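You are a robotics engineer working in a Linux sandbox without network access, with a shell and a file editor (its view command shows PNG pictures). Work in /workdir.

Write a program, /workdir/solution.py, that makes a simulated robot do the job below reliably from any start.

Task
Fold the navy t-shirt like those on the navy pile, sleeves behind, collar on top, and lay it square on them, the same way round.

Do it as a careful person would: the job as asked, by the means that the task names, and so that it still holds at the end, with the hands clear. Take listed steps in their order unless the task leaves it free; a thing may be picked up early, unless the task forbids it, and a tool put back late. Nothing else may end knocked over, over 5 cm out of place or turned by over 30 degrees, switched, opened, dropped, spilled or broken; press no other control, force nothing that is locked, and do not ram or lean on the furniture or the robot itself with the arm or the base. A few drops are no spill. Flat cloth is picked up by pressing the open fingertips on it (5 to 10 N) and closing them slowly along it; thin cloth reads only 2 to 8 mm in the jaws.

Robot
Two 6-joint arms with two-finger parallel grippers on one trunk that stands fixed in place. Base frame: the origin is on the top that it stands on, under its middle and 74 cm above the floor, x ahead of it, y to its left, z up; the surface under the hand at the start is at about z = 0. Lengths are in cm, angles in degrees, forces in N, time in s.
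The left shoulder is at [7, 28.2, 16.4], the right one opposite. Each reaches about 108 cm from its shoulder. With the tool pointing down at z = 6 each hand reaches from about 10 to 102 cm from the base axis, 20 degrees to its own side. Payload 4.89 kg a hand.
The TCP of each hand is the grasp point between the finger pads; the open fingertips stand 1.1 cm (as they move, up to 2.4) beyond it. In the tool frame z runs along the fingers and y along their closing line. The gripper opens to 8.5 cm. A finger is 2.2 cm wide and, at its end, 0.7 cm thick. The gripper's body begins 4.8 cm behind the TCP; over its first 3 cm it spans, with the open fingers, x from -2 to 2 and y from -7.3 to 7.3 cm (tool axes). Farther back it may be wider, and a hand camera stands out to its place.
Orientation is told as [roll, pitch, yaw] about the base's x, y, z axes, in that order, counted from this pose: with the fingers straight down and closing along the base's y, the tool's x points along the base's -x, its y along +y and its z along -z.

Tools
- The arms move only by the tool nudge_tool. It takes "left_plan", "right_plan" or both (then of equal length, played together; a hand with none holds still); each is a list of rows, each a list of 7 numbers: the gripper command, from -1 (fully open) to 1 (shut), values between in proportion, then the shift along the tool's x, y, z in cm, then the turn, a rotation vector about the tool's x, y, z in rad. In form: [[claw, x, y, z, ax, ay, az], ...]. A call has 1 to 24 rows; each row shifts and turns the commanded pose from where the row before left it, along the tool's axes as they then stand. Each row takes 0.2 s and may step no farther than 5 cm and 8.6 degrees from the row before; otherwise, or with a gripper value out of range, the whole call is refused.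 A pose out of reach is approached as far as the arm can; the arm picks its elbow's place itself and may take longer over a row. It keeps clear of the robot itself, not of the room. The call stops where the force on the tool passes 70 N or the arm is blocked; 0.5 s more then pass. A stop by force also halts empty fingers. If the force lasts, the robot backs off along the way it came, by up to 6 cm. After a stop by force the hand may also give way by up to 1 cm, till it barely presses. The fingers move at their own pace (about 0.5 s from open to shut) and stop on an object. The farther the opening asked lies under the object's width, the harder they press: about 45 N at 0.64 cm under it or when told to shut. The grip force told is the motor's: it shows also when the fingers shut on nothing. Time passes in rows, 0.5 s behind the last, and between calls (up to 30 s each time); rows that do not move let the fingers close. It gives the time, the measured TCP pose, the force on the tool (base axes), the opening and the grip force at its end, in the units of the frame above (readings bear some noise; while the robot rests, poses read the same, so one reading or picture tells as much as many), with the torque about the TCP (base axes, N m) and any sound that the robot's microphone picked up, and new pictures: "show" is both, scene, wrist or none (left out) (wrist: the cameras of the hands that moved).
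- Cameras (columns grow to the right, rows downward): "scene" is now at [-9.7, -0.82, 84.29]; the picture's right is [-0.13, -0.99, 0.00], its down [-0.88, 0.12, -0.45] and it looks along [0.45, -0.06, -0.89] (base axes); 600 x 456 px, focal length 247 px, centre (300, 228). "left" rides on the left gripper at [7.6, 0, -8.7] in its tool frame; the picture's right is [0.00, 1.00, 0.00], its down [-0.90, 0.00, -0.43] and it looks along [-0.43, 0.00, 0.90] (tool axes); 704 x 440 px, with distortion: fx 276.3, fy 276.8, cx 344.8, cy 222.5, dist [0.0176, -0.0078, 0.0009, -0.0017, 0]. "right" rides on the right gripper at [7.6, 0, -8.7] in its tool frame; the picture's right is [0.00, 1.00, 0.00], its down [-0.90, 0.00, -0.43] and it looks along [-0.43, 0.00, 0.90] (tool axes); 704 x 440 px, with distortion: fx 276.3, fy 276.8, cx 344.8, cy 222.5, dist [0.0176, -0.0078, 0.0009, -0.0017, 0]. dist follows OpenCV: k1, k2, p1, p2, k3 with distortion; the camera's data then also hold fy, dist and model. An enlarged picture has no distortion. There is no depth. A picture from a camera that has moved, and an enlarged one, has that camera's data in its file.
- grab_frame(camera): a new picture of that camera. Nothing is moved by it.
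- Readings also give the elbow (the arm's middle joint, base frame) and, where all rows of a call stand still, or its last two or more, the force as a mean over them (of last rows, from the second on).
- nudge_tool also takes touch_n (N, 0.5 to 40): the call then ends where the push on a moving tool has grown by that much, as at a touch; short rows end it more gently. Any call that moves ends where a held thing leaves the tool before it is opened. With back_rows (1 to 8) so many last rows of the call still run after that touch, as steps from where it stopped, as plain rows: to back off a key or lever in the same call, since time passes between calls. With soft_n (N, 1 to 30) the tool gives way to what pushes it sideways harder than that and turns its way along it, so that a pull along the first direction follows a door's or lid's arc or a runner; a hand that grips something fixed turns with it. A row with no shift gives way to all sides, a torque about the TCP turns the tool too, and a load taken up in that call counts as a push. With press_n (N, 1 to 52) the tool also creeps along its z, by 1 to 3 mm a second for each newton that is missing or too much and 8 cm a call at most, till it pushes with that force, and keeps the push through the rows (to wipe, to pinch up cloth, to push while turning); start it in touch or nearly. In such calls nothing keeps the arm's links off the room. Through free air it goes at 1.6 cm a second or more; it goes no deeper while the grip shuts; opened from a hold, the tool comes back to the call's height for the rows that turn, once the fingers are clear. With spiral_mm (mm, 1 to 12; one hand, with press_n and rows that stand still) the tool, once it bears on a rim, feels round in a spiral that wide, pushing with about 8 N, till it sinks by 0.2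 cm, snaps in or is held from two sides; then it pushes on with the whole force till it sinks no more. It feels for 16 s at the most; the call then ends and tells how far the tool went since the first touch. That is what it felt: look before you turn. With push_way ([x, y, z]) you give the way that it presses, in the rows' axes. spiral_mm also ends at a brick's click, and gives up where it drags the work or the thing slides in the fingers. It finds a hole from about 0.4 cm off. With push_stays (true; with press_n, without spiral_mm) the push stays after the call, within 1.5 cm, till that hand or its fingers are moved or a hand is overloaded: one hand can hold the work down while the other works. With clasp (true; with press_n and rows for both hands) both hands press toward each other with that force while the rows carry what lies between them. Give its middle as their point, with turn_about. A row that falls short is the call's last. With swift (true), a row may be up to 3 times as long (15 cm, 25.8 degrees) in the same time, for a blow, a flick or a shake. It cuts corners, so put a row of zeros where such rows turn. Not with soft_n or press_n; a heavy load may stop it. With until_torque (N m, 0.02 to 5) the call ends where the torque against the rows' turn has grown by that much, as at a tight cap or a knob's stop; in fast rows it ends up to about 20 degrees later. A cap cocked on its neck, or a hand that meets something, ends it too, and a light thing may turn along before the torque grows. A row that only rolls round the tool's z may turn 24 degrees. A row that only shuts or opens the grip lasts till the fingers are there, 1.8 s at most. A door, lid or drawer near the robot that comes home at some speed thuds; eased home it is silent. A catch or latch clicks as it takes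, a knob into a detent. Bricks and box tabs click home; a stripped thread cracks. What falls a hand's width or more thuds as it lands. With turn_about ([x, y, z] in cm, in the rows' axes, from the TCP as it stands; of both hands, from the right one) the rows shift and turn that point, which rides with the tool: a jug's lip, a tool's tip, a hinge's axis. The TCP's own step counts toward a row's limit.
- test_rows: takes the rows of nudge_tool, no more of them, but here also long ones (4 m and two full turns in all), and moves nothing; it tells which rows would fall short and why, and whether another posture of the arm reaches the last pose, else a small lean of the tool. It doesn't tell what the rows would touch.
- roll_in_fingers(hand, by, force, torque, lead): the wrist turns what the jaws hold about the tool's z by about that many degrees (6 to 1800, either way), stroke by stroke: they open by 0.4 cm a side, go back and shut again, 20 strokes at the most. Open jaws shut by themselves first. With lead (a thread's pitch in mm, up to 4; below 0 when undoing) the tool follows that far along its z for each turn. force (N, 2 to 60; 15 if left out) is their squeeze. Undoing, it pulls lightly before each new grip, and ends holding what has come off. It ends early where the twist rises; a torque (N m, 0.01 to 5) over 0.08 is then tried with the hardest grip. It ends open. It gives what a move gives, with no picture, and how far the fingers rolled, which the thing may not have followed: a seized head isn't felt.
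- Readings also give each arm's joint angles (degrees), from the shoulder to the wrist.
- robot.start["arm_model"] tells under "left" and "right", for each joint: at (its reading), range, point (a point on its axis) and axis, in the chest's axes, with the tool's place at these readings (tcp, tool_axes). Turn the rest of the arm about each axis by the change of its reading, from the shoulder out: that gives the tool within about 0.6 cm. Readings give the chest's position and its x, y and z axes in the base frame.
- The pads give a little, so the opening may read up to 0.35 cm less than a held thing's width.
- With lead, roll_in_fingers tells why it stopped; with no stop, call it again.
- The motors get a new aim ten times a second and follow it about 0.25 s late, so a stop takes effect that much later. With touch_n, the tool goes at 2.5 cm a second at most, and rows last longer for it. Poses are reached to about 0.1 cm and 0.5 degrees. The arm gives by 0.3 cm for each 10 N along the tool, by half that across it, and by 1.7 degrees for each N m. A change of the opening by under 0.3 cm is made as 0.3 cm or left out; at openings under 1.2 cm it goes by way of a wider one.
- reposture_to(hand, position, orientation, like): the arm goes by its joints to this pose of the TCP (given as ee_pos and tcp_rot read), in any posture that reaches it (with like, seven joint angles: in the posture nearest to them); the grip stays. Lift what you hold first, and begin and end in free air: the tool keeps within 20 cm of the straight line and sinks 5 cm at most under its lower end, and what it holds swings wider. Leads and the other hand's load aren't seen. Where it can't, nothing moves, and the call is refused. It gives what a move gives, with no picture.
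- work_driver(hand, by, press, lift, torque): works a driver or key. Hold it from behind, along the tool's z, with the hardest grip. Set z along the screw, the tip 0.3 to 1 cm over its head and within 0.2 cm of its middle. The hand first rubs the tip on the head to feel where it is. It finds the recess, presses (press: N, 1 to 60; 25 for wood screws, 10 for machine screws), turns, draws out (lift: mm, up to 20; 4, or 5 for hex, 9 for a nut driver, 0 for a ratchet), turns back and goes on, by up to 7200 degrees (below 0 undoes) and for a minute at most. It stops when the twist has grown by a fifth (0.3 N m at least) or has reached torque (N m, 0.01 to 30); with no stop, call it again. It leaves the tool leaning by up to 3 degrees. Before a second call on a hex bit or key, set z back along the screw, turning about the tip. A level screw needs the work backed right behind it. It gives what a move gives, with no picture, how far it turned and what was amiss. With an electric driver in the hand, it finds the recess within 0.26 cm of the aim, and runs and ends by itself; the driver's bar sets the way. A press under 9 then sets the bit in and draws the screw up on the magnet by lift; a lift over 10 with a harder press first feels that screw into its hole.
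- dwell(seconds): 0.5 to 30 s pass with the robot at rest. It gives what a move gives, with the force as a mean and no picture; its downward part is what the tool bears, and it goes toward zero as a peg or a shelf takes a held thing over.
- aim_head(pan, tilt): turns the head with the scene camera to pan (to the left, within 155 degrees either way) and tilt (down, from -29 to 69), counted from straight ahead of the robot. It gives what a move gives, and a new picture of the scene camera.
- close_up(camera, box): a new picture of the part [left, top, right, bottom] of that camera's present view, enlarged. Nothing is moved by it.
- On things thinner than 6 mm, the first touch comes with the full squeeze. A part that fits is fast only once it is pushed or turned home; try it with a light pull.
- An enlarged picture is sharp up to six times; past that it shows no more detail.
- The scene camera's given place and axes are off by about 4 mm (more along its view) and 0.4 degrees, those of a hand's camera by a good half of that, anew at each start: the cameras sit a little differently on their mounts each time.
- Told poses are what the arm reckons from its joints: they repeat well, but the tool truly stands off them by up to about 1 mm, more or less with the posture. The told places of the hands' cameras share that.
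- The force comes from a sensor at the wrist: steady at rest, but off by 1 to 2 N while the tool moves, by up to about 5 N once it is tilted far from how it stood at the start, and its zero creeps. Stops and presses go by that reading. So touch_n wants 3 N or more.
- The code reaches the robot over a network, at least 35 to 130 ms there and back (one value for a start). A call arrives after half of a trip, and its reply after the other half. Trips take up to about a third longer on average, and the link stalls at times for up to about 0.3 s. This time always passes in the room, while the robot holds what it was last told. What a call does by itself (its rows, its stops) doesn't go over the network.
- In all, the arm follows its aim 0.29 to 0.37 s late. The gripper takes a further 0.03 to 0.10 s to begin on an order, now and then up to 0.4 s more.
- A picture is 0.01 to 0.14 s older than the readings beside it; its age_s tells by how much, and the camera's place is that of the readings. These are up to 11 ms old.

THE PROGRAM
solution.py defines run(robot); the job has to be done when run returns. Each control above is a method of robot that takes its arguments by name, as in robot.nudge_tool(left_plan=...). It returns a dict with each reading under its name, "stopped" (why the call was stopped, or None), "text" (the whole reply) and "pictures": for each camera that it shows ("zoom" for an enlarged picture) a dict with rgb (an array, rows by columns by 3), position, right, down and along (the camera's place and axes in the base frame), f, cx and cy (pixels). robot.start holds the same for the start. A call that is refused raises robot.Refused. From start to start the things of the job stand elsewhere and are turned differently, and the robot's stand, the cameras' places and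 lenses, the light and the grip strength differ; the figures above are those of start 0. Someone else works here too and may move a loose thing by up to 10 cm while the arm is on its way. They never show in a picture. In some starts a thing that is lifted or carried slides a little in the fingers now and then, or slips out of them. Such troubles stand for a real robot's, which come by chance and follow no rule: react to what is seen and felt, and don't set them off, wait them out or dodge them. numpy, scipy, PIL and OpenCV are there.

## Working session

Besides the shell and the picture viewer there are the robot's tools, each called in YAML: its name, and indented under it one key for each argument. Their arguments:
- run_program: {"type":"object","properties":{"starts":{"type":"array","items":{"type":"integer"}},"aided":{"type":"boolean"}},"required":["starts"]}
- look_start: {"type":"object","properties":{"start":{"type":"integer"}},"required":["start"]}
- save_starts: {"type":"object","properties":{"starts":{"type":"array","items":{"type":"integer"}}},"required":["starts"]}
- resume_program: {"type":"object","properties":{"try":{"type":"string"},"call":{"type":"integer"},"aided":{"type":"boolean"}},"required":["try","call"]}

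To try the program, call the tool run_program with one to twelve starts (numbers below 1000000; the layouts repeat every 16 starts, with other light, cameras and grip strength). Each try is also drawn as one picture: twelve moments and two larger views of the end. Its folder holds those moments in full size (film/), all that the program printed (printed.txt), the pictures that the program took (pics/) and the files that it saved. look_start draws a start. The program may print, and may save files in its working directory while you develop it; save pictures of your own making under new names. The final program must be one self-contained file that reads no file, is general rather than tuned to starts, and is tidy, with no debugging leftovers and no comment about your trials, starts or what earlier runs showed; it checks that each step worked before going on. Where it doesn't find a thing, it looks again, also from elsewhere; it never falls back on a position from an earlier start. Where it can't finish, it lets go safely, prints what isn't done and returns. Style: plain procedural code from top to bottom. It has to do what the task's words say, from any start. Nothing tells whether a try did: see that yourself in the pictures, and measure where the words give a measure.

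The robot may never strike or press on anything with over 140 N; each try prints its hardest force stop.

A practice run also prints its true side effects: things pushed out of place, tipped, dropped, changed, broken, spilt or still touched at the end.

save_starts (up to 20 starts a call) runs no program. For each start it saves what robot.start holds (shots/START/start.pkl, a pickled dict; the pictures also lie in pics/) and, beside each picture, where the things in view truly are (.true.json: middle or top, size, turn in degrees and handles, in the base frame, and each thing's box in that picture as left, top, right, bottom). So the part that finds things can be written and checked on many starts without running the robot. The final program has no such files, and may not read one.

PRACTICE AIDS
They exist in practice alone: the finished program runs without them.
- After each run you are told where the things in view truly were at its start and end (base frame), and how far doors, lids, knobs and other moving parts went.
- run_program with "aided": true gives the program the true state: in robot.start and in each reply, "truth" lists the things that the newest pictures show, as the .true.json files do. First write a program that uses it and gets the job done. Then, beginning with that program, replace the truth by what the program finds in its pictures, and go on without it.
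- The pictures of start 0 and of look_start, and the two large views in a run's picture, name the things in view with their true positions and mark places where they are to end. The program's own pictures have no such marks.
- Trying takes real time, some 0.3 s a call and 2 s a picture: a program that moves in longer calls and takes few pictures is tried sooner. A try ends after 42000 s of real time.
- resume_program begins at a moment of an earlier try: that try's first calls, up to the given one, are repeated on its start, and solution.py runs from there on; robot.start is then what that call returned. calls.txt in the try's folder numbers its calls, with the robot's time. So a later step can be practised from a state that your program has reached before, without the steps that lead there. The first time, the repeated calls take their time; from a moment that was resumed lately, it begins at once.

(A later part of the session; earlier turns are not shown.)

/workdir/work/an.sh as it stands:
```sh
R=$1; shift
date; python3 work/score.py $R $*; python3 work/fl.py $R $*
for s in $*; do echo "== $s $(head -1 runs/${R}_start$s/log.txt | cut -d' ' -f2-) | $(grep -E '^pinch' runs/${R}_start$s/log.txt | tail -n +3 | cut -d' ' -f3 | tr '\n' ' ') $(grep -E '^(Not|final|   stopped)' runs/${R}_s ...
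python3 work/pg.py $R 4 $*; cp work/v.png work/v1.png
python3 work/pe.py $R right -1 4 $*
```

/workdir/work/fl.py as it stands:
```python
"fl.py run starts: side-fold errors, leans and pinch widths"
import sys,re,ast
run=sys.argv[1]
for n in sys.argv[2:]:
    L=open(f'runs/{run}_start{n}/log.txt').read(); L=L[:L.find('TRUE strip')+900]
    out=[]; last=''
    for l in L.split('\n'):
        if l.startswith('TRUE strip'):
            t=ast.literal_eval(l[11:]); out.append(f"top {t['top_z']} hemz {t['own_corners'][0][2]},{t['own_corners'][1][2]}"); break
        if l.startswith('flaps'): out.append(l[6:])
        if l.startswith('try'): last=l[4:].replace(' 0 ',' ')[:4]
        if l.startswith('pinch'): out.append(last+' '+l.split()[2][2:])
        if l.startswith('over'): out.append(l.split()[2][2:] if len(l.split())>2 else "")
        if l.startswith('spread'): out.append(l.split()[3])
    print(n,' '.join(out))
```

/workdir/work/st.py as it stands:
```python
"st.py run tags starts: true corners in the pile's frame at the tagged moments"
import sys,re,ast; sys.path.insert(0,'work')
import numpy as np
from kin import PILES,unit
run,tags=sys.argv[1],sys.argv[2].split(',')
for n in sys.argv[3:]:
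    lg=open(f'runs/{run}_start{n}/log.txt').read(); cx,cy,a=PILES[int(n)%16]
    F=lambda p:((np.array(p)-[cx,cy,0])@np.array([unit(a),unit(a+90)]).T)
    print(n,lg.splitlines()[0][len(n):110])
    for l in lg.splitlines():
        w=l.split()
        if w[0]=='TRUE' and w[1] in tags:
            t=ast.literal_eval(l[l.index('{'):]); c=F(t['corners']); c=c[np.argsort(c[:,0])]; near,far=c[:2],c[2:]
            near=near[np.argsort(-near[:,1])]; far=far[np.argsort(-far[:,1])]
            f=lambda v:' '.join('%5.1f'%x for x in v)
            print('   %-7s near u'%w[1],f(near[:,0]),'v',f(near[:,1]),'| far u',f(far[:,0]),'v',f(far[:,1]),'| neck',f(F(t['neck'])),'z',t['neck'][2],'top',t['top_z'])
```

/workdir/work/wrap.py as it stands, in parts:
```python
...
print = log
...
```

```bash
cd /workdir; sh work/an.sh 027 5 6 8 16 2 12 1 3 10 13 14 29; python3 work/sq.py 027; python3 work/st.py 027 laid,freed,end 5 6 8 16 2 12 1 3 10 13 14 29
```

```text
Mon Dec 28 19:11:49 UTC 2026
5 near u [-10.  -10.1] v [ 9.2 -9.5] far u [ 9.2 10.5] v [ 9.5 -8.7] neck [ 8.7 -0.5] mid [-0.6 -0.4] ang -0.1 top 9.4
6 near u [-9.9 -9.8] v [ 9.2 -8.8] far u [9.8 9.9] v [ 9.6 -8.8] neck [10.3 -0.5] mid [-0.2 -0.1] ang 0.5 top 9.6
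8 near u [-10.3  -9.7] v [10.  -8.9] far u [8.4 9. ] v [ 9.9 -9.5] neck [ 9.7 -0.4] mid [-1.1  0.2] ang 1.8 top 10.1
16 near u [-11.3 -10.7] v [ 9.9 -9.1] far u [8.3 8.1] v [ 9.5 -8.7] neck [ 9.1 -0.6] mid [-1.8  0.2] ang 1.6 top 10.1
2 near u [-8.1 -9.9] v [10.7 -8.1] far u [12.4 10.1] v [ 8.5 -9.3] neck [11.3 -0.8] mid [0.4 0.6] ang -5.5 top 9.8
12 near u [-9.1 -9.9] v [ 9.7 -8.7] far u [9.9 9.1] v [ 8.4 -9.3] neck [10.8  0.2] mid [-0.3  0.1] ang -2.4 top 10.1
1 near u [ -9.6 -10.1] v [ 9.7 -9.2] far u [10.5  9.7] v [ 8.8 -9.7] neck [10.5 -0.5] mid [-0.5 -0.1] ang -1.6 top 9.6
3 near u [-10.9 -10.6] v [  9. -10.] far u [8.7 8.3] v [ 8.9 -9.8] neck [ 9.5 -0.3] mid [-1.6 -0.6] ang 0.8 top 9.3
10 near u [-9.2 -9.5] v [ 9.2 -9.6] far u [11.2 10.4] v [ 8.3 -9.9] neck [11.1 -0.2] mid [ 0.  -0.5] ang -0.8 top 9.8
13 near u [-10.5 -10.4] v [  9.  -10.1] far u [9.4 9.4] v [ 9.1 -9.6] neck [10.3  0.3] mid [-0.7 -0.4] ang 0.2 top 9.6
14 near u [-10.4 -10.4] v [ 9.9 -8.9] far u [9.4 9.7] v [ 9.6 -8.4] neck [10.2 -0.3] mid [-1.   0.3] ang -0.0 top 9.5
29 near u [-10.8  -9.8] v [  7.2 -10.6] far u [8.9 9.7] v [ 8.5 -8.2] neck [9.7 0.3] mid [-1.  -1.3] ang 2.9 top 10.1
5 [ 6.8 15.4] 0 le 0.36,0.28 0.36,0.28 z=2.36,2.35 [-0.4 -1.2] [ 6.9 15.2] 12 r 0.45,0.31 0.48,0.31 z=2.64,2.39 [-0.6 -1. ] top 2.0 hemz 1.4,1.5
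6 [ 6.8 15.4] 30 l 0.33,0.29 0.36,0.29 z=2.56,2.38 [-0.1 -0.8] [ 7.1 15.7] 0 ri 0.33,0.36 0.33,0.36 z=2.57,2.39 [-0.4 -1.2] top 2.1 hemz 1.4,1.6
8 [ 6.7 15.3] 30 l 0.32,0.32 0.32,0.32 z=2.5,2.38 [-0.8 -1.5] [ 6.4 14.9] 0 ri 0.24,0.36 0.24,0.36 z=2.63,2.37 [-0.3 -0.5] top 2.2 hemz 1.7,1.8
16 [ 6.8 15.4] 0 le 0.41,0.41 0.41,0.41 z=2.32,2.36 [-0.5 -1.3] [ 6.7 15.3] 0 ri 0.27,0.36 0.27,0.36 z=2.61,2.45 [-0.6 -0.2] top 2.2 hemz 1.7,1.2
2 [ 6.9 15.5] 0 le 0.4,0.29 0.4,0.29 z=2.36,2.35 [-0.8 -1.6] [ 6.5 15. ] 0 ri 0.29,0.36 0.29,0.36 z=2.51,2.37 [-0.1 -0.9] top 2.0 hemz 1.2,1.5
12 [ 7.  15.4] 12 l 0.24,0.24 0.19,0.24 z=2.47,2.42 [-0.  -0.6] [ 7.4 16. ] 0 ri 0.24,0.35 0.24,0.35 z=2.63,2.46 [-0.4 -0.9] top 2.0 hemz 1.8,1.1
1 [ 6.9 15.5] 33 l 0.24,0.24 0.24,0.24 z=2.75,2.52 [-0.6 -1.2] [ 6.7 15.3] 0 ri 0.31,0.37 0.31,0.37 z=2.73,2.55 [-0.2 -0.5] top 2.1 hemz 1.7,1.5
3 [ 7.  15.7] 33 l 0.35,0.27 0.35,0.27 z=2.77,2.47 [-0.7 -1. ] [ 6.7 15.8] 0 ri 0.27,0.41 0.27,0.41 z=2.73,2.57 [-0.2 -0.7] top 1.9 hemz 1.5,1.3
10 [ 6.8 15.2] 0 le 0.32,0.24 0.32,0.24 z=2.6,2.57 [-0.5 -0.7] [ 6.7 15.6] 0 ri 0.32,0.35 0.32,0.35 z=2.72,2.59 [-0.5 -0.8] top 2.0 hemz 1.7,1.1
13 [ 6.7 15.4] 0 le 0.41,0.24 0.41,0.24 z=2.75,2.55 [-1.8 -1.3] [ 5.3 15.2] 0 ri 0.24,0.41 0.24,0.41 z=2.73,2.59 [-1.1 -0.9] top 2.8 hemz 1.9,1.7
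14 [ 6.8 15.4] 30 l 0.37,0.4 0.31,0.4 z=2.73,2.54 [-0.9 -1.4] [ 6.3 15.1] 0 ri 0.25,0.37 0.25,0.37 z=2.78,2.62 [ 0.3 -0.5] top 2.3 hemz 1.2,1.8
29 [ 6.7 15.3] 0 le 0.43,0.25 0.43,0.25 z=2.29,2.47 [-3.  -0.7] [ 4.1 15.7] 0 ri 0.32,0.4 0.32,0.43 z=2.69,2.51 [-2.9 -1.6] top 2.9 hemz 1.6,1.7
== 5 {'SIDE': {'opening': 2.2, 'push': ((0.8, 0.4), (1.1, 5)), 'hold': -1.2, 'stroke': 6.5}, 'HEM': {'opening': 4.5, 'push': ((0.9, 0.4), (1.2, 5)), 'hold': -1.0, 'stroke': 6.5}} | w=0.39,0.36 w=0.84,0.84  final 0.7 0.2 
== 6 {'SIDE': {'opening': 2.2, 'push': ((0.8, 0.4), (1.1, 5)), 'hold': -1.2, 'stroke': 6.5}, 'HEM': {'opening': 4.5, 'push': ((0.9, 0.4), (1.2, 5)), 'hold': -1.0, 'stroke': 6.5}} | w=0.33,0.33 w=0.88,0.85  final 0.2 0.9 
== 8 {'SIDE': {'opening': 2.2, 'push': ((0.8, 0.4), (1.1, 5)), 'hold': -1.2, 'stroke': 6.5}, 'HEM': {'opening': 4.5, 'push': ((0.9, 0.4), (1.2, 5)), 'hold': -1.0, 'stroke': 6.5}} | w=0.32,0.32 w=0.79,0.79  final 1.1 0.3 
== 16 {'SIDE': {'opening': 2.2, 'push': ((0.8, 0.4), (1.1, 5)), 'hold': -1.2, 'stroke': 6.5}, 'HEM': {'opening': 4.5, 'push': ((0.9, 0.4), (1.2, 5)), 'hold': -1.0, 'stroke': 6.5}} | w=0.36,0.32 w=0.92,0.8  final 0.9 0.7 
== 2 {'SIDE': {'opening': 2.2, 'push': ((0.8, 0.4), (1.1, 5)), 'hold': -1.2, 'stroke': 6.5}, 'HEM': {'opening': 4.5, 'push': ((0.9, 0.4), (1.2, 5)), 'hold': -1.0, 'stroke': 6.5}} | w=0.32,0.32 w=0.79,0.84  final 1.8 1.7 
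== 12 {'SIDE': {'opening': 2.2, 'push': ((0.8, 0.4), (1.1, 5)), 'hold': -1.2, 'stroke': 6.5}, 'HEM': {'opening': 4.5, 'push': ((0.9, 0.4), (1.2, 5)), 'hold': -1.0, 'stroke': 6.5}} | w=0.32,0.32 w=0.88,0.77  final 0.9 0.9 
== 1 {} | w=0.31,0.31 w=0.82,0.75  final 1.0 0.6 
== 3 {} | w=0.35,0.35 w=1.08,0.84  final 1.1 0.8 
== 10 {} | w=0.35,0.35 w=0.84,0.84  final 1.0 1.1 
== 13 {} | w=0.37,0.31 w=0.88,0.85  final 0.9 0.8 
== 14 {} | w=0.37,0.31 w=0.84,0.84  final 0.9 0.5 
== 29 {} | w=0.32,0.36 w=0.86,0.79  final 1.5 1.0 
  1 hem err -0.6 -0.2 cuff err -1.2 -0.5 lost  3.4 z 1.5 1.7 | hem lost  2.6 slant  3.6 top 3.2 1 {}
  2 hem err -0.8 -0.1 cuff err -1.6 -0.9 lost  2.9 z 1.5 1.2 | hem lost  2.5 slant  3.0 top 3.5 1.0, 'stroke': 6.5}}
  3 hem err -0.7 -0.2 cuff err -1.0 -0.7 lost  4.1 z 1.3 1.5 | hem lost  3.1 slant  3.0 top 3.4 3 {}
  5 hem err -0.4 -0.6 cuff err -1.2 -1.0 lost  2.2 z 1.5 1.4 | hem lost  3.1 slant  3.4 top 3.4 1.0, 'stroke': 6.5}}
  6 hem err -0.1 -0.4 cuff err -0.8 -1.2 lost  3.4 z 1.6 1.4 | hem lost  2.6 slant  3.6 top 3.2 1.0, 'stroke': 6.5}}
  8 hem err -0.8 -0.3 cuff err -1.5 -0.5 lost  2.6 z 1.8 1.7 | hem lost  3.1 slant -2.6 top 5.7 1.0, 'stroke': 6.5}}
 10 hem err -0.5 -0.5 cuff err -0.7 -0.8 lost  2.9 z 1.1 1.7 | hem lost  2.4 slant  3.4 top 3.5 10 {}
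 12 hem err -0.0 -0.4 cuff err -0.6 -0.9 lost  3.7 z 1.1 1.8 | hem lost  2.6 slant  2.6 top 4.0 1.0, 'stroke': 6.5}}
 13 hem err -1.8 -1.1 cuff err -1.3 -0.9 lost  5.7 z 1.7 1.9 | hem lost  1.9 slant  0.6 top 4.3 13 {}
 14 hem err -0.9  0.3 cuff err -1.4 -0.5 lost  1.8 z 1.8 1.2 | hem lost  2.8 slant  0.0 top 3.6 14 {}
 16 hem err -0.5 -0.6 cuff err -1.3 -0.2 lost  3.3 z 1.2 1.7 | hem lost  2.2 slant  2.1 top 3.4 1.0, 'stroke': 6.5}}
 29 hem err -3.0 -2.9 cuff err -0.7 -1.6 lost  4.8 z 1.7 1.6 | hem lost  3.0 slant  0.0 top 4.5 29 {}
027 mean [-0.8 -0.6 -1.1 -0.8  3.4  1.5  1.6  2.7  1.9  3.8] sd [0.8 0.8 0.3 0.4 1.  0.2 0.2 0.4 1.9 0.7]
5  {'SIDE': {'opening': 2.2, 'push': ((0.8, 0.4), (1.1, 5)), 'hold': -1.2, 'stroke': 6.5}, 'HEM': {'opening': 4
   laid    near u -10.0 -10.2 v   9.2  -9.5 | far u   5.9   5.5 v   8.5  -9.2 | neck   2.2  -0.6 z 8.3 top 12.0
   freed   near u -10.2 -10.2 v   9.2  -9.6 | far u   9.3  10.4 v   9.4  -8.5 | neck   8.1  -0.3 z 7.1 top 10.2
   end     near u -10.0 -10.1 v   9.2  -9.5 | far u   9.2  10.5 v   9.5  -8.7 | neck   8.7  -0.5 z 6.8 top 9.4
6  {'SIDE': {'opening': 2.2, 'push': ((0.8, 0.4), (1.1, 5)), 'hold': -1.2, 'stroke': 6.5}, 'HEM': {'opening': 4
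   laid    near u -10.0  -9.9 v   9.2  -8.7 | far u   5.8   5.0 v   8.9  -9.6 | neck   2.7  -0.1 z 8.0 top 10.9
   freed   near u  -9.9  -9.8 v   9.2  -8.8 | far u   9.8   9.9 v   9.6  -8.7 | neck   4.6   0.2 z 9.9 top 12.3
   end     near u  -9.9  -9.8 v   9.2  -8.8 | far u   9.8   9.9 v   9.6  -8.8 | neck  10.3  -0.5 z 7.0 top 9.6
8  {'SIDE': {'opening': 2.2, 'push': ((0.8, 0.4), (1.1, 5)), 'hold': -1.2, 'stroke': 6.5}, 'HEM': {'opening': 4
   laid    near u -10.2  -9.9 v  10.0  -8.8 | far u   6.3   6.0 v   9.5  -9.9 | neck   3.0  -0.5 z 8.1 top 10.6
   freed   near u -10.3  -9.7 v  10.0  -8.9 | far u   8.4   8.6 v   9.7  -9.8 | neck   4.7  -0.3 z 8.3 top 11.6
   end     near u -10.3  -9.7 v  10.0  -8.9 | far u   8.4   9.0 v   9.9  -9.5 | neck   9.7  -0.4 z 7.1 top 10.1
16  {'SIDE': {'opening': 2.2, 'push': ((0.8, 0.4), (1.1, 5)), 'hold': -1.2, 'stroke': 6.5}, 'HEM': {'opening': 
   laid    near u -11.2 -10.6 v  10.0  -9.1 | far u   5.5   4.8 v   9.1  -9.3 | neck   2.6  -0.9 z 7.7 top 10.2
   freed   near u -11.3 -10.7 v   9.9  -9.1 | far u   7.9   7.4 v   9.5  -9.1 | neck   3.7  -0.3 z 8.9 top 11.7
   end     near u -11.3 -10.7 v   9.9  -9.1 | far u   8.3   8.1 v   9.5  -8.7 | neck   9.1  -0.6 z 6.4 top 10.1
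2  {'SIDE': {'opening': 2.2, 'push': ((0.8, 0.4), (1.1, 5)), 'hold': -1.2, 'stroke': 6.5}, 'HEM': {'opening': 4
   laid    near u  -9.5 -10.3 v  10.5  -8.5 | far u   6.2   5.0 v   9.6 -10.0 | neck   3.7  -0.4 z 8.1 top 10.8
   freed   near u  -9.6 -10.1 v  10.4  -8.6 | far u  10.3   9.8 v   9.8  -9.2 | neck  10.2  -0.5 z 7.0 top 10.2
   end     near u  -8.1  -9.9 v  10.7  -8.1 | far u  12.4  10.1 v   8.5  -9.3 | neck  11.3  -0.8 z 6.4 top 9.8
12  {'SIDE': {'opening': 2.2, 'push': ((0.8, 0.4), (1.1, 5)), 'hold': -1.2, 'stroke': 6.5}, 'HEM': {'opening': 
   laid    near u  -9.0 -10.2 v   9.7  -8.6 | far u   5.7   6.1 v   8.9  -9.7 | neck   3.7  -0.3 z 8.1 top 10.5
   freed   near u  -9.2 -10.0 v   9.7  -8.7 | far u   8.8   9.1 v   9.0  -9.2 | neck   5.4  -0.2 z 8.3 top 11.6
   end     near u  -9.1  -9.9 v   9.7  -8.7 | far u   9.9   9.1 v   8.4  -9.3 | neck  10.8   0.2 z 6.5 top 10.1
1  {}
   laid    near u -10.7 -10.2 v   9.0 -10.0 | far u   5.3   5.0 v   9.0 -10.1 | neck   2.7  -0.6 z 7.9 top 10.7
   freed   near u -10.9 -10.1 v   8.9  -9.9 | far u   8.5   9.7 v   9.4  -9.1 | neck   4.3  -0.0 z 9.5 top 12.2
   end     near u  -9.6 -10.1 v   9.7  -9.2 | far u  10.5   9.7 v   8.8  -9.7 | neck  10.5  -0.5 z 6.4 top 9.6
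3  {}
   laid    near u -11.0 -10.9 v   8.8 -10.2 | far u   5.5   5.6 v   8.5  -9.6 | neck   2.9  -0.5 z 8.2 top 10.4
   freed   near u -11.1 -10.7 v   8.8 -10.2 | far u   8.7   8.3 v   8.7  -9.4 | neck   9.5  -0.3 z 6.7 top 9.6
   end     near u -10.9 -10.6 v   9.0 -10.0 | far u   8.7   8.3 v   8.9  -9.8 | neck   9.5  -0.3 z 6.6 top 9.3
10  {}
   laid    near u -10.1 -10.3 v   8.9 -10.0 | far u   5.8   5.5 v   8.1 -10.3 | neck   2.8  -0.5 z 7.9 top 11.4
   freed   near u -10.0  -9.8 v   8.8 -10.1 | far u   9.4  10.4 v   9.2  -9.7 | neck   6.3   0.4 z 8.9 top 11.4
   end     near u  -9.2  -9.5 v   9.2  -9.6 | far u  11.2  10.4 v   8.3  -9.9 | neck  11.1  -0.2 z 6.4 top 9.8
13  {}
   laid    near u -10.5 -10.7 v   9.1 -10.0 | far u   6.3   5.4 v   8.7 -10.4 | neck   3.3  -0.4 z 7.8 top 10.6
   freed   near u -10.5 -10.5 v   9.0 -10.1 | far u   8.7   9.4 v   9.5  -9.5 | neck   5.3  -0.4 z 8.0 top 11.7
   end     near u -10.5 -10.4 v   9.0 -10.1 | far u   9.4   9.4 v   9.1  -9.6 | neck  10.3   0.3 z 6.7 top 9.6
14  {}
   laid    near u -10.3 -10.5 v   9.9  -8.8 | far u   6.1   5.6 v   9.6  -9.1 | neck   2.9  -0.5 z 8.2 top 10.8
   freed   near u -10.4 -10.4 v   9.9  -8.9 | far u   9.4   8.5 v   9.6  -9.0 | neck  10.3  -0.2 z 6.6 top 9.5
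   end     near u -10.4 -10.4 v   9.9  -8.9 | far u   9.4   9.7 v   9.6  -8.4 | neck  10.2  -0.3 z 6.4 top 9.5
29  {}
   laid    near u -10.5 -10.4 v   7.4 -10.4 | far u   4.8   5.1 v   7.9  -9.7 | neck   2.3  -0.5 z 8.2 top 10.6
   freed   near u -10.7  -9.9 v   7.2 -10.6 | far u   8.4   9.6 v   7.8  -8.1 | neck   4.9   0.1 z 9.3 top 11.4
   end     near u -10.8  -9.8 v   7.2 -10.6 | far u   8.9   9.7 v   8.5  -8.2 | neck   9.7   0.3 z 6.8 top 10.1
```

View /workdir/work/v.png

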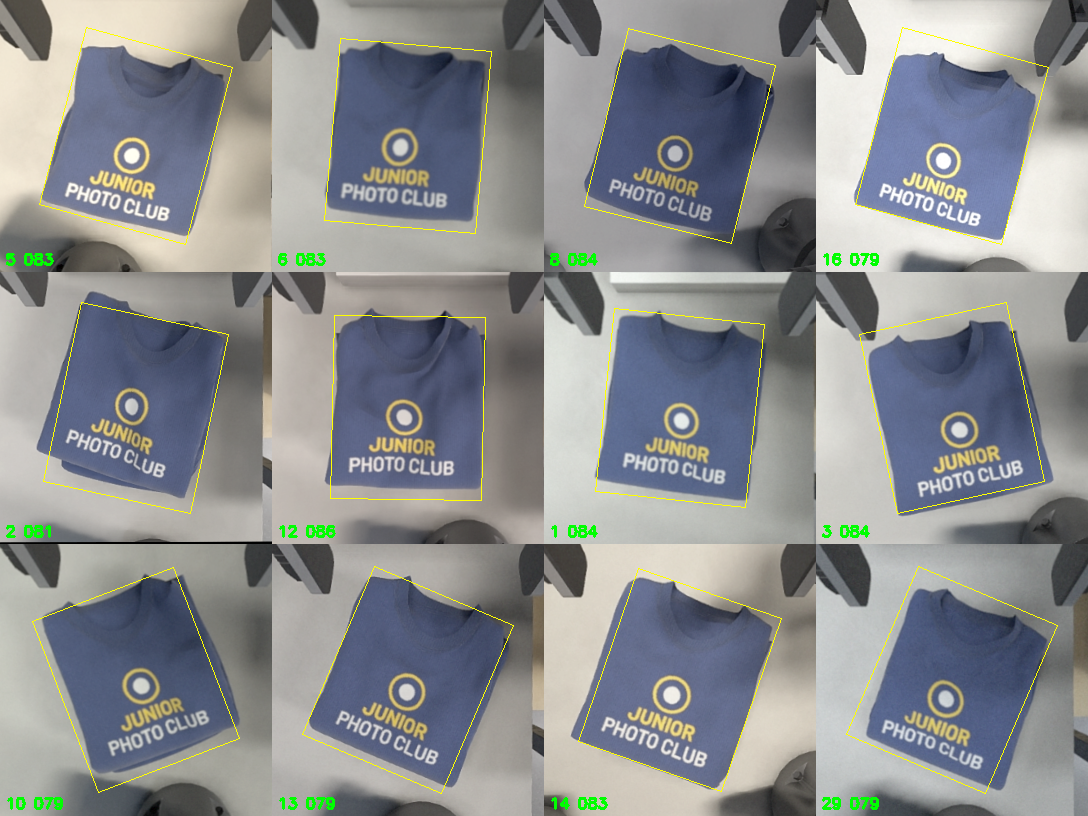

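```bash
cd /workdir; for s in 5 6 8 16 2 12 1 3 10 13 14 29; do echo "== $s"; grep -E "^(spread|touch|laid|collar|end pose)" runs/027_start$s/log.txt | tail -n 6 | cut -c1-150; done; ls runs/026_start1; echo; for s in 1 10 11 12 13 15 29 3 4 5 6 7; do echo "== 026 $s $(head -1 runs/026_start$s/log.txt | cut -c1-200)"; grep -E "^(spread|collar)" runs/026_start$s/log.txt | tail -n +4| cut -c1-150; done
```

```text
== 5
end pose 15
end pose 15
laid t=110.5 w=0.81,0.76 z=10.67,10.8 
touch t=112.2 w=0.81,0.76 z=10.2,10.6 
spread t=120.9 w=7.28,7.2 z=8.81,8.95  [(4.8, -0.6, 0.43), (2.5, -0.1, 0.17)]
collar 0.4
== 6
end pose 0
end pose 0
laid t=106.2 w=0.81,0.75 z=10.34,10.34 
touch t=107.9 w=0.81,0.75 z=10.3,10.23 
spread t=116.7 w=7.16,7.16 z=8.87,8.81  [(3.9, -1.0, 0.11), (4.5, -1.5, 0.23)]
collar 0.16
== 8
end pose 0
end pose 15
laid t=107.3 w=0.79,0.68 z=10.21,10.18 
touch t=108.9 w=0.79,0.68 z=10.05,10.2 
spread t=117.4 w=7.25,7.15 z=8.98,8.91  [(3.5, -1.9, 0.09), (2.6, -1.2, 0.12)]
collar 0.17
== 16
end pose 0
end pose 0
laid t=110.3 w=0.92,0.8 z=9.89,9.67 
touch t=112.0 w=0.88,0.8 z=10.11,9.84 
spread t=120.7 w=7.21,7.28 z=8.76,8.72  [(3.3, -1.4, 0.2), (5.4, -2.3, 0.2)]
collar 0.25
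== 2
end pose 0
end pose 0
laid t=111.2 w=0.76,0.79 z=10.67,10.45 
touch t=112.9 w=0.76,0.79 z=10.42,10.34 
spread t=122.1 w=7.2,7.2 z=8.7,8.85  [(3.9, -2.6, 0.1), (3.7, -1.9, 0.06)]
collar 0.24
== 12
end pose 0
end pose 0
laid t=121.3 w=0.8,0.72 z=10.36,10.35 
touch t=123.1 w=0.8,0.72 z=10.31,10.32 
spread t=136.4 w=7.23,7.15 z=8.77,8.84  [(4.1, -2.2, 0.19), (4.4, -2.4, 0.1)]
collar 0.29
== 1
end pose 0
end pose 0
laid t=113.0 w=0.82,0.75 z=10.08,10.02 
touch t=114.7 w=0.82,0.75 z=10.13,10.19 
spread t=123.7 w=7.24,7.24 z=8.86,8.77  [(4.5, -1.6, 0.28), (4.3, -2.4, 0.16)]
collar 0.11
== 3
end pose 0
end pose 0
laid t=106.1 w=0.89,0.81 z=10.62,10.52 
touch t=107.9 w=0.89,0.81 z=10.46,10.28 
spread t=116.8 w=7.29,7.21 z=8.74,8.77  [(4.1, -2.8, 0.06), (4.2, -2.2, 0.06)]
collar 0.4
== 10
end pose 0
end pose 0
laid t=106.8 w=0.76,0.81 z=10.45,10.35 
touch t=108.5 w=0.76,0.81 z=10.28,10.28 
spread t=117.9 w=7.24,7.13 z=8.73,9.06  [(4.9, -2.8, 0.16), (1.5, -0.3, 0.08)]
collar 0.25
== 13
end pose 0
end pose 0
laid t=107.3 w=0.82,0.82 z=10.54,10.39 
touch t=109.0 w=0.82,0.82 z=10.48,10.36 
spread t=118.1 w=7.24,7.21 z=8.71,8.87  [(4.4, -1.6, 0.26), (2.5, -1.1, 0.14)]
collar 0.15
== 14
end pose 0
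end pose 0
laid t=105.7 w=0.81,0.81 z=11.16,11.02 
touch t=107.4 w=0.81,0.81 z=10.78,10.72 
spread t=121.0 w=7.13,7.16 z=9.04,9.03  [(1.3, -0.9, -0.03), (2.5, -2.0, -0.09)]
collar 0.13
== 29
end pose 0
end pose 0
laid t=109.1 w=0.79,0.76 z=10.26,10.08 
touch t=110.8 w=0.79,0.76 z=10.21,10.12 
spread t=120.2 w=7.2,7.24 z=8.62,8.86  [(3.9, -1.6, 0.26), (2.7, -1.5, 0.04)]
collar 0.26
calls.txt
film
film.png
log.txt
pics
printed.txt
solution.py

== 026 1 1 {'COLLAR': {'opening': 5.5, 'push': ((0.8, 0.4), (1.1, 8)), 'hold': -1.3, 'stroke': 7.0, 'ease': 1.0}}
spread t=119.2 w=7.11,7.07 z=8.94,9.22  [(1.9, -1.1, 0.08), (0.1, -0.7, -0.04)]
collar 0.17
== 026 10 10 {'COLLAR': {'opening': 5.5, 'push': ((3.0, 0), (4.0, 8)), 'hold': -1.3, 'stroke': 7.0, 'ease': 0.7, 'force': 8, 'gauge': 0.45}}
spread t=117.6 w=7.05,7.13 z=8.71,8.89  [(4.9, -2.5, 0.13), (3.5, -1.3, 0.11)]
collar 0.28
== 026 11 11 {}
spread t=128.0 w=7.04,7.04 z=8.84,9.16  [(2.5, -1.8, 0.04), (0.9, -0.8, -0.05)]
collar 0.38
spread t=144.9 w=7.12,7.0 z=8.84,9.16  [(2.5, -2.1, 0.07), (0.7, -0.7, -0.02)]
collar 0.34
spread t=162.6 w=7.08,7.04 z=8.84,9.05  [(2.4, -1.7, 0.1), (1.0, -1.3, -0.06)]
collar 0.31
== 026 12 12 {'COLLAR': {'opening': 5.5, 'push': ((0.8, 0.4), (1.1, 8)), 'hold': -1.3, 'stroke': 7.0, 'ease': 1.0}}
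spread t=128.0 w=7.07,7.01 z=8.88,9.93  [(1.1, -0.7, 0.06), (-0.1, -0.5, -0.06)]
collar 0.15
== 026 13 13 {'COLLAR': {'opening': 5.5, 'push': ((0.8, 0.4), (1.1, 8)), 'hold': -2.0, 'stroke': 7.5, 'ease': 1.0, 'force': 8, 'gauge': 0.45}}
spread t=115.4 w=7.62,7.62 z=8.82,8.85  [(3.6, -1.2, 0.12), (4.3, -2.1, 0.23)]
collar 0.13
== 026 15 15 {'COLLAR': {'opening': 5.5, 'push': ((3.0, 0), (4.0, 8)), 'hold': -1.3, 'stroke': 7.0, 'ease': 0.7, 'force': 8, 'gauge': 0.45}}
spread t=114.8 w=7.13,7.08 z=8.8,8.87  [(4.8, -2.0, 0.19), (3.6, -1.8, 0.14)]
collar 0.15
== 026 29 29 {}
spread t=118.5 w=7.09,7.09 z=8.62,9.0  [(3.1, -1.5, 0.27), (1.3, -2.4, -0.16)]
collar 0.18
== 026 3 3 {'COLLAR': {'opening': 5.5, 'push': ((0.8, 0.4), (1.1, 8)), 'hold': -2.0, 'stroke': 7.5, 'ease': 1.0, 'force': 8, 'gauge': 0.45}}
spread t=115.4 w=7.67,7.56 z=8.65,8.83  [(3.7, -2.6, 0.14), (1.8, -1.2, 0.06)]
collar 0.57
spread t=133.7 w=7.67,7.59 z=8.62,8.79  [(4.6, -2.9, 0.18), (2.3, -1.6, 0.05)]
collar 0.6
spread t=151.7 w=7.67,7.64 z=8.66,8.79  [(3.8, -3.2, 0.06), (2.6, -1.7, 0.01)]
collar 0.48
== 026 4 4 {'COLLAR': {'opening': 5.5, 'push': ((0.8, 0.4), (1.1, 8)), 'hold': -1.3, 'stroke': 7.0, 'ease': 1.0}}
spread t=117.3 w=7.13,7.05 z=8.87,10.26  [(2.1, -1.2, -0.0), (0.7, 1.1, 0.14)]
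collar 0.15
== 026 5 5 {}
spread t=117.4 w=7.0,7.03 z=9.09,9.5  [(0.9, -0.9, 0.12), (0.3, 0.7, 0.09)]
collar 0.83
spread t=133.7 w=7.0,7.08 z=9.01,9.49  [(0.9, -1.0, 0.13), (0.4, 0.4, 0.08)]
collar 0.64
spread t=149.6 w=7.03,7.08 z=9.0,9.54  [(2.8, -0.6, 0.24), (0.6, -0.1, 0.02)]
collar 0.55
== 026 6 6 {'COLLAR': {'opening': 5.5, 'push': ((3.0, 0), (4.0, 8)), 'hold': -1.3, 'stroke': 7.0, 'ease': 0.7, 'force': 8, 'gauge': 0.45}}
spread t=117.6 w=7.05,7.12 z=8.91,8.95  [(3.9, -1.1, 0.2), (3.5, -2.1, 0.13)]
collar 0.12
== 026 7 7 {'COLLAR': {'opening': 5.5, 'push': ((0.8, 0.4), (1.1, 8)), 'hold': -2.0, 'stroke': 7.5, 'ease': 1.0, 'force': 8, 'gauge': 0.45}}
spread t=115.5 w=7.59,7.56 z=8.6,8.73  [(6.0, -2.8, 0.29), (2.3, -1.0, 0.16)]
collar 0.41
spread t=132.5 w=7.59,7.56 z=8.6,8.72  [(5.3, -3.0, 0.22), (3.2, -1.4, 0.13)]
collar 0.37
spread t=151.0 w=7.59,7.59 z=8.65,8.79  [(4.7, -3.1, 0.16), (2.3, -1.0, 0.13)]
collar 0.32
```

```bash
cd /workdir; python3 work/st.py 026 laid,freed,end 1 10 11 12 13 15 29 3 4 5 6 7 | cut -c1-130
```

```text
1  {'COLLAR': {'opening': 5.5, 'push': ((0.8, 0.4), (1.1, 8)), 'hold': -1.3, 'stroke': 7.0, 'ease': 1.0}}
   laid    near u -10.8 -10.7 v   9.1  -9.7 | far u   5.4   4.9 v   9.1  -9.7 | neck   3.2   0.0 z 8.3 top 10.2
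   freed   near u -10.8 -10.7 v   9.2  -9.7 | far u   8.8   8.8 v   9.1  -9.2 | neck   9.9   0.6 z 6.8 top 9.7
   end     near u -10.8 -10.6 v   9.2  -9.7 | far u   9.2   8.8 v   9.2  -9.5 | neck   9.9   0.6 z 6.4 top 9.3
10  {'COLLAR': {'opening': 5.5, 'push': ((3.0, 0), (4.0, 8)), 'hold': -1.3, 'stroke': 7.0, 'ease': 0.7, 'force'
   laid    near u -10.6 -10.7 v   9.4  -9.4 | far u   6.0   5.5 v   8.8 -10.9 | neck   3.1  -0.8 z 7.8 top 10.4
   freed   near u -10.6 -10.5 v   9.5  -9.3 | far u   8.9   8.2 v   9.5  -9.9 | neck   6.7  -0.1 z 9.0 top 11.5
   end     near u -10.6 -10.5 v   9.5  -9.3 | far u   8.9   8.3 v   9.5 -10.4 | neck  10.0  -0.3 z 6.4 top 9.9
11  {}
   laid    near u -10.2 -10.6 v   9.9  -8.9 | far u   6.6   5.3 v   8.5  -9.8 | neck   3.5  -0.5 z 8.0 top 10.2
   freed   near u -10.3 -10.7 v  10.0  -8.9 | far u   9.6   8.9 v   8.7  -9.1 | neck  10.1  -0.5 z 6.8 top 9.6
   end     near u -10.3 -10.7 v  10.0  -8.9 | far u   9.6   9.0 v   8.9  -9.1 | neck  10.0  -0.6 z 6.6 top 9.6
   end     near u -10.3 -10.7 v  10.0  -8.9 | far u   9.5   9.0 v   8.8  -9.1 | neck  10.0  -0.6 z 6.6 top 9.6
   end     near u -10.3 -10.7 v  10.0  -8.8 | far u   9.6   8.6 v   9.0  -9.4 | neck  10.0  -0.6 z 6.6 top 9.5
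12  {'COLLAR': {'opening': 5.5, 'push': ((0.8, 0.4), (1.1, 8)), 'hold': -1.3, 'stroke': 7.0, 'ease': 1.0}}
   laid    near u  -9.5 -10.7 v   9.2  -9.6 | far u   6.8   6.1 v   8.3 -10.2 | neck   3.9  -0.6 z 8.0 top 10.4
   freed   near u  -9.6 -10.5 v   9.2  -9.6 | far u   8.8   8.7 v   9.1  -9.7 | neck   5.8  -0.2 z 8.1 top 11.5
   end     near u  -9.6 -10.4 v   9.2  -9.6 | far u   9.6   8.7 v   8.8  -9.7 | neck  10.7   0.1 z 6.4 top 9.7
13  {'COLLAR': {'opening': 5.5, 'push': ((0.8, 0.4), (1.1, 8)), 'hold': -2.0, 'stroke': 7.5, 'ease': 1.0, 'forc
   laid    near u -10.3  -9.5 v   8.8 -10.3 | far u   6.8   5.4 v  10.0  -9.4 | neck   3.7  -0.8 z 8.1 top 11.0
   freed   near u -10.4  -9.4 v   8.7 -10.4 | far u   8.5  10.0 v  10.4  -7.9 | neck   5.5  -0.6 z 7.9 top 11.7
   end     near u -10.4  -9.5 v   8.6 -10.4 | far u   8.6   9.9 v  10.4  -8.7 | neck  10.1  -0.7 z 6.9 top 9.5
15  {'COLLAR': {'opening': 5.5, 'push': ((3.0, 0), (4.0, 8)), 'hold': -1.3, 'stroke': 7.0, 'ease': 0.7, 'force'
   laid    near u -10.6 -10.5 v   9.7  -9.1 | far u   6.2   4.9 v   9.0  -9.5 | neck   3.0  -0.6 z 7.8 top 10.5
   freed   near u -10.6 -10.5 v   9.7  -9.2 | far u   8.8   9.0 v   9.7  -8.6 | neck   5.8  -0.0 z 8.7 top 11.7
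   end     near u -10.6 -10.5 v   9.7  -9.2 | far u   9.2   9.0 v   9.5  -8.9 | neck   9.6  -0.3 z 6.5 top 9.7
29  {}
   laid    near u  -9.4  -9.3 v   8.5  -9.6 | far u   5.3   5.1 v   8.1 -10.2 | neck   2.5  -0.8 z 8.1 top 10.9
   freed   near u  -8.4  -8.5 v   8.8  -9.5 | far u   8.9  11.0 v   8.3  -7.5 | neck   9.0   0.2 z 13.8 top 17.5
   end     near u  -8.1  -8.4 v   8.9  -9.3 | far u  11.0  10.5 v   9.9  -8.7 | neck  11.6   0.6 z 5.8 top 10.5
3  {'COLLAR': {'opening': 5.5, 'push': ((0.8, 0.4), (1.1, 8)), 'hold': -2.0, 'stroke': 7.5, 'ease': 1.0, 'force
   laid    near u -11.3 -11.4 v   9.9  -9.2 | far u   5.8   6.0 v   8.6  -9.3 | neck   3.5  -0.5 z 8.1 top 10.7
   freed   near u -11.3 -11.5 v   9.9  -9.2 | far u   7.6   8.9 v   8.9  -8.1 | neck   5.4  -0.1 z 8.7 top 11.6
   end     near u -11.3 -11.4 v   9.9  -9.2 | far u   9.1   9.1 v   8.3  -8.7 | neck   9.4  -0.1 z 6.4 top 9.4
   end     near u -11.3 -11.3 v   9.9  -9.2 | far u   9.2   9.2 v   8.4  -8.7 | neck   9.5  -0.1 z 6.4 top 9.3
   end     near u -11.2 -11.3 v   9.8  -9.2 | far u   9.4   9.2 v   8.3  -8.7 | neck   9.6  -0.1 z 6.4 top 9.3
4  {'COLLAR': {'opening': 5.5, 'push': ((0.8, 0.4), (1.1, 8)), 'hold': -1.3, 'stroke': 7.0, 'ease': 1.0}}
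   laid    near u  -9.4 -11.5 v   9.5  -9.2 | far u   6.2   5.1 v   9.0 -10.6 | neck   2.7  -0.4 z 7.9 top 10.6
   freed   near u  -9.4 -11.3 v   9.5  -9.2 | far u   9.0   8.2 v   9.7 -10.1 | neck   9.8  -0.2 z 6.4 top 9.8
   end     near u  -9.4 -11.3 v   9.5  -9.1 | far u   9.1   8.2 v   9.8 -10.2 | neck   9.8  -0.2 z 6.4 top 9.7
5  {}
   laid    near u -10.3 -10.2 v   8.1  -9.8 | far u   5.2   4.7 v   8.9  -9.6 | neck   2.7  -0.7 z 8.1 top 11.9
   freed   near u  -9.2  -9.0 v   8.2  -9.6 | far u   9.1  10.0 v   9.1  -9.3 | neck   9.3   1.3 z 13.1 top 17.6
   end     near u  -6.6  -7.6 v   9.1  -7.9 | far u  14.0   9.7 v   7.1  -9.7 | neck  10.5   0.2 z 6.5 top 11.8
   end     near u  -5.6  -6.9 v   9.5  -7.6 | far u  13.7  10.3 v   6.7  -9.6 | neck  10.6  -0.3 z 6.6 top 12.1
   end     near u  -5.6  -7.0 v   9.6  -7.7 | far u  13.9  11.2 v   6.8  -9.0 | neck  11.1  -0.9 z 6.3 top 12.0
6  {'COLLAR': {'opening': 5.5, 'push': ((3.0, 0), (4.0, 8)), 'hold': -1.3, 'stroke': 7.0, 'ease': 0.7, 'force':
   laid    near u  -8.5 -10.9 v  11.0  -6.8 | far u   5.8   5.4 v   9.4  -8.6 | neck   3.3   0.7 z 8.2 top 10.5
   freed   near u  -8.7 -11.0 v  11.1  -6.7 | far u   9.9   8.6 v   8.7  -7.8 | neck   5.9   1.3 z 9.8 top 11.8
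   end     near u  -8.7 -11.0 v  11.1  -6.7 | far u  10.8   8.7 v   9.1  -8.1 | neck  10.5   1.4 z 6.7 top 9.8
7  {'COLLAR': {'opening': 5.5, 'push': ((0.8, 0.4), (1.1, 8)), 'hold': -2.0, 'stroke': 7.5, 'ease': 1.0, 'force
   laid    near u -11.4 -11.4 v   9.4  -9.7 | far u   7.1   5.3 v   7.9  -9.3 | neck   3.7  -0.5 z 8.3 top 10.1
   freed   near u -11.5 -11.5 v   9.4  -9.7 | far u   7.4   8.6 v   9.4  -7.9 | neck   5.1  -0.4 z 8.4 top 10.9
   end     near u -11.5 -11.4 v   9.4  -9.7 | far u   8.8   9.1 v   9.1  -8.2 | neck   9.5  -0.2 z 6.5 top 9.8
   end     near u -11.4 -11.4 v   9.4  -9.7 | far u   8.7   9.2 v   9.5  -8.3 | neck   9.6  -0.3 z 6.4 top 9.7
   end     near u -11.4 -11.4 v   9.4  -9.7 | far u   8.7   9.3 v   9.5  -8.2 | neck   9.7  -0.3 z 6.4 top 9.7
```

```bash
cd /workdir; diff runs/026_start1/solution.py runs/027_start1/solution.py | cut -c1-220; cat runs/027_start2/calls.txt | tail -n 16 | cut -c1-200
```

```text
41c41
< COLLAR_BAND = 0.32                      # contrast at which a collar counts as folded back
---
> COLLAR_BAND = 0.45                      # contrast at which a collar counts as folded back
47c47
< COLLAR = {"opening": 5.5, "push": ((3.0, 0), (4.0, 8)), "hold": -1.3, "stroke": 7.0}
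---
> COLLAR = {"opening": 5.5, "push": ((0.8, 0.4), (1.1, 8)), "hold": -1.6, "stroke": 7.2}
506c506
<     return straddle({"pin": pin, "inward": -grip["inward"], "frame": grip["frame"], "step": -grip["edge"].get("gauge", 0.3)}, opening, rise)
---
>     return straddle({"pin": pin, "inward": -grip["inward"], "frame": grip["frame"], "step": -grip["edge"].get("gauge", 0.45)}, opening, rise)
520c520
<         nudge({hand: rows_for(path[0], path[1:]) for hand, path in paths.items()}, press_n=max(g["edge"].get("force", 3.5) for g in grips.values()))
---
>         nudge({hand: rows_for(path[0], path[1:]) for hand, path in paths.items()}, press_n=max(g["edge"].get("force", 7) for g in grips.values()))
828c828
<         grip["end"][2] += pose(hand)[0][2] - tip_pose(grip["end"], grip["frame"], 0)[0][2] + COLLAR.get("ease", 0.25)
---
>         grip["end"][2] += pose(hand)[0][2] - tip_pose(grip["end"], grip["frame"], 0)[0][2] + COLLAR.get("ease", 1.0)
896,901c896,897
< SHORTP = ((0.8, 0.4), (1.1, 8))
< V1 = dict()
< V2 = dict(COLLAR=dict(COLLAR, push=SHORTP, ease=1.0))
< V3 = dict(COLLAR=dict(COLLAR, push=SHORTP, ease=1.0, force=8, gauge=0.45, hold=-2.0, stroke=7.5))
< V4 = dict(COLLAR=dict(COLLAR, ease=0.7, force=8, gauge=0.45))
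< VARIANTS = {5: V1, 11: V1, 29: V1, 1: V2, 12: V2, 4: V2, 3: V3, 7: V3, 13: V3, 6: V4, 10: V4, 15: V4}
---
> B = dict(SIDE=dict(SIDE, hold=-1.2, stroke=6.5), HEM=dict(HEM, hold=-1.0, stroke=6.5))
> VARIANTS = {n: B for n in (5, 6, 8, 16, 2, 12)}
47 102.5 s nudge_tool
48 102.6 s grab_frame
49 102.8 s test_rows
50 107.6 s nudge_tool
51 111.2 s nudge_tool
52 112.9 s nudge_tool
53 113.0 s grab_frame
54 113.1 s grab_frame
55 116.3 s nudge_tool
56 116.4 s grab_frame
57 116.5 s grab_frame
58 117.9 s nudge_tool
59 122.1 s nudge_tool
60 123.6 s nudge_tool
61 126.6 s nudge_tool
62 128.2 s nudge_tool
```

```bash
cd /workdir; cat work/st.py; grep -E "TRUE (laid|freed|end)" runs/027_start2/log.txt | cut -c1-400; cat work/kin.py | head -30
```

```text
"st.py run tags starts: true corners in the pile's frame at the tagged moments"
import sys,re,ast; sys.path.insert(0,'work')
import numpy as np
from kin import PILES,unit
run,tags=sys.argv[1],sys.argv[2].split(',')
for n in sys.argv[3:]:
    lg=open(f'runs/{run}_start{n}/log.txt').read(); cx,cy,a=PILES[int(n)%16]
    F=lambda p:((np.array(p)-[cx,cy,0])@np.array([unit(a),unit(a+90)]).T)
    print(n,lg.splitlines()[0][len(n):110])
    for l in lg.splitlines():
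        w=l.split()
        if w[0]=='TRUE' and w[1] in tags:
            t=ast.literal_eval(l[l.index('{'):]); c=F(t['corners']); c=c[np.argsort(c[:,0])]; near,far=c[:2],c[2:]
            near=near[np.argsort(-near[:,1])]; far=far[np.argsort(-far[:,1])]
            f=lambda v:' '.join('%5.1f'%x for x in v)
            print('   %-7s near u'%w[1],f(near[:,0]),'v',f(near[:,1]),'| far u',f(far[:,0]),'v',f(far[:,1]),'| neck',f(F(t['neck'])),'z',t['neck'][2],'top',t['top_z'])
TRUE laid {'centre': [33.7, -39.1, 7.6], 'corners': [[27.5, -27.4, 8.1], [22.8, -45.8, 7.9], [37.4, -50.4, 7.7], [42.7, -31.5, 10.7]], 'own_corners': [[40.6, -36.3, 10.4], [38.0, -44.8, 10.3], [35.4, -35.3, 8.0], [35.6, -43.3, 6.6]], 'neck': [38.1, -40.8, 8.1], 'top_z': 10.8}
TRUE freed {'centre': [34.2, -39.1, 7.4], 'corners': [[27.4, -27.4, 7.8], [22.9, -45.9, 7.9], [42.3, -50.6, 7.1], [46.7, -32.2, 7.4]], 'own_corners': [[45.3, -37.3, 7.3], [42.7, -45.2, 7.8], [35.4, -35.1, 8.0], [35.8, -43.3, 6.8]], 'neck': [44.5, -42.2, 7.0], 'top_z': 10.2}
TRUE end {'centre': [35.1, -39.1, 7.3], 'corners': [[28.9, -27.4, 7.5], [23.2, -45.5, 7.4], [42.5, -50.8, 6.3], [48.5, -33.9, 7.9]], 'own_corners': [[45.7, -37.6, 7.2], [42.8, -45.1, 7.6], [37.0, -35.2, 7.7], [36.1, -43.6, 6.7]], 'neck': [45.5, -42.7, 6.4], 'top_z': 9.8}
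import numpy as np
from scipy.spatial.transform import Rotation as Rot
Z=np.array([0,0,1.])
PILES = [(32.2,-34.9,-15),(36.5,-28.4,-6),(34.6,-39.6,-12),(26.6,-24.3,12),(26.6,-32.5,19),(29.7,-48.2,-15),(35.1,-27,-5),(37.2,-39.5,-12),(23.5,-22.7,-14),(27.7,-25.3,-10),(29.9,-35.4,21),(38.3,-39.4,-6),(31.4,-33.4,-1),(32.7,-40.5,-23),(24.2,-20.6,-19),(27.4,-25.9,1)]
def unit(a): return np.array([np.cos(np.radians(a)),np.sin(np.radians(a)),0])
def about(ax,d): return Rot.from_rotvec(np.array(ax,float)*np.radians(d)).as_matrix()
def ik(s,tcp,zt):
    "s=+1 left, -1 right"
    B=np.array([6,42*s,16.4]); W3=tcp-24.2*zt; d=W3-B; rr=np.hypot(d[0],d[1])
    if rr<13.5: return None
    th=np.arctan2(d[1],d[0])+s*np.arcsin(13.4/rr)
    r=np.array([np.cos(th),np.sin(th),0]); l=np.array([-np.sin(th),np.cos(th),0]); o=-s*l
    a5=np.cross(zt,l); a5/=np.linalg.norm(a5)
    W2=W3-10*a5; W1=W2-12.7*o; v=W1-B; x,z=v@r,v[2]; D=np.hypot(x,z)
    out=dict(pan=np.degrees(th),D=D,B=B,o=o,r=r,W1=W1,W2=W2,W3=W3,tcp=tcp,zt=zt)
    if D>81.6 or D<11.8: out['E']=None; return out
    a=np.arctan2(z,x)+np.arccos((42.5**2+D*D-39.2**2)/(2*42.5*D))
    out['E']=B+42.5*(np.cos(a)*r+np.sin(a)*Z); out['q2']=90-np.degrees(a)
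    return out
def caps(k):
    B,o,E=k['B'],k['o'],k['E']
    return dict(base=(B-16*Z,B+2*Z,6.5),house=(B+3.8*o,B+15.8*o,6),upper=(B+13.8*o,E+13.8*o,5),elbow=(E+2.7*o,E+14.7*o,5.5),fore=(E+.7*o,k['W1'],3.8),
      w1=(k['W1']-2*k['o'],k['W2']-.7*o,4),w2=(k['W2']-(k['W3']-k['W2'])*.1,k['W3']+(k['W3']-k['W2'])*.1,4),w3=(k['W3']-2*k['zt'],k['tcp']-9*k['zt'],4))
def segd(a,b,c,d):
    t=np.linspace(0,1,25)[:,None]; P=a+(b-a)*t; Q=c+(d-c)*t
    return np.sqrt(((P[:,None]-Q[None])**2).sum(2).min())
if __name__=='__main__':
    for i,(cx,cy,a) in enumerate(PILES):
        C=np.array([cx,cy,0]); e=unit(a); n=unit(a+90); N=C-11.45*e
        line=f'{i:2d}'
```

```bash
cd /workdir; ls runs/027_start2/pics | tail -n 14; python3 - <<'E'
from PIL import Image
import glob
fs=sorted(glob.glob('runs/027_start2/pics/*.png'))[-8:]
ims=[Image.open(f).resize((528,330)) for f in fs]
W=Image.new('RGB',(528*2,330*4))
for i,m in enumerate(ims): W.paste(m,((i%2)*528,(i//2)*330))
W.save('work/v.png'); print(fs)
E
```

```text
070_left.json
070_left.png
071_right.json
071_right.png
073_left.json
073_left.png
074_right.json
074_right.png
079_left.json
079_left.png
079_right.json
079_right.png
081_right.json
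081_right.png
['runs/027_start2/pics/064_scene.png', 'runs/027_start2/pics/070_left.png', 'runs/027_start2/pics/071_right.png', 'runs/027_start2/pics/073_left.png', 'runs/027_start2/pics/074_right.png', 'runs/027_start2/pics/079_left.png', 'runs/027_start2/pics/079_right.png', 'runs/027_start2/pics/081_right.png']
```

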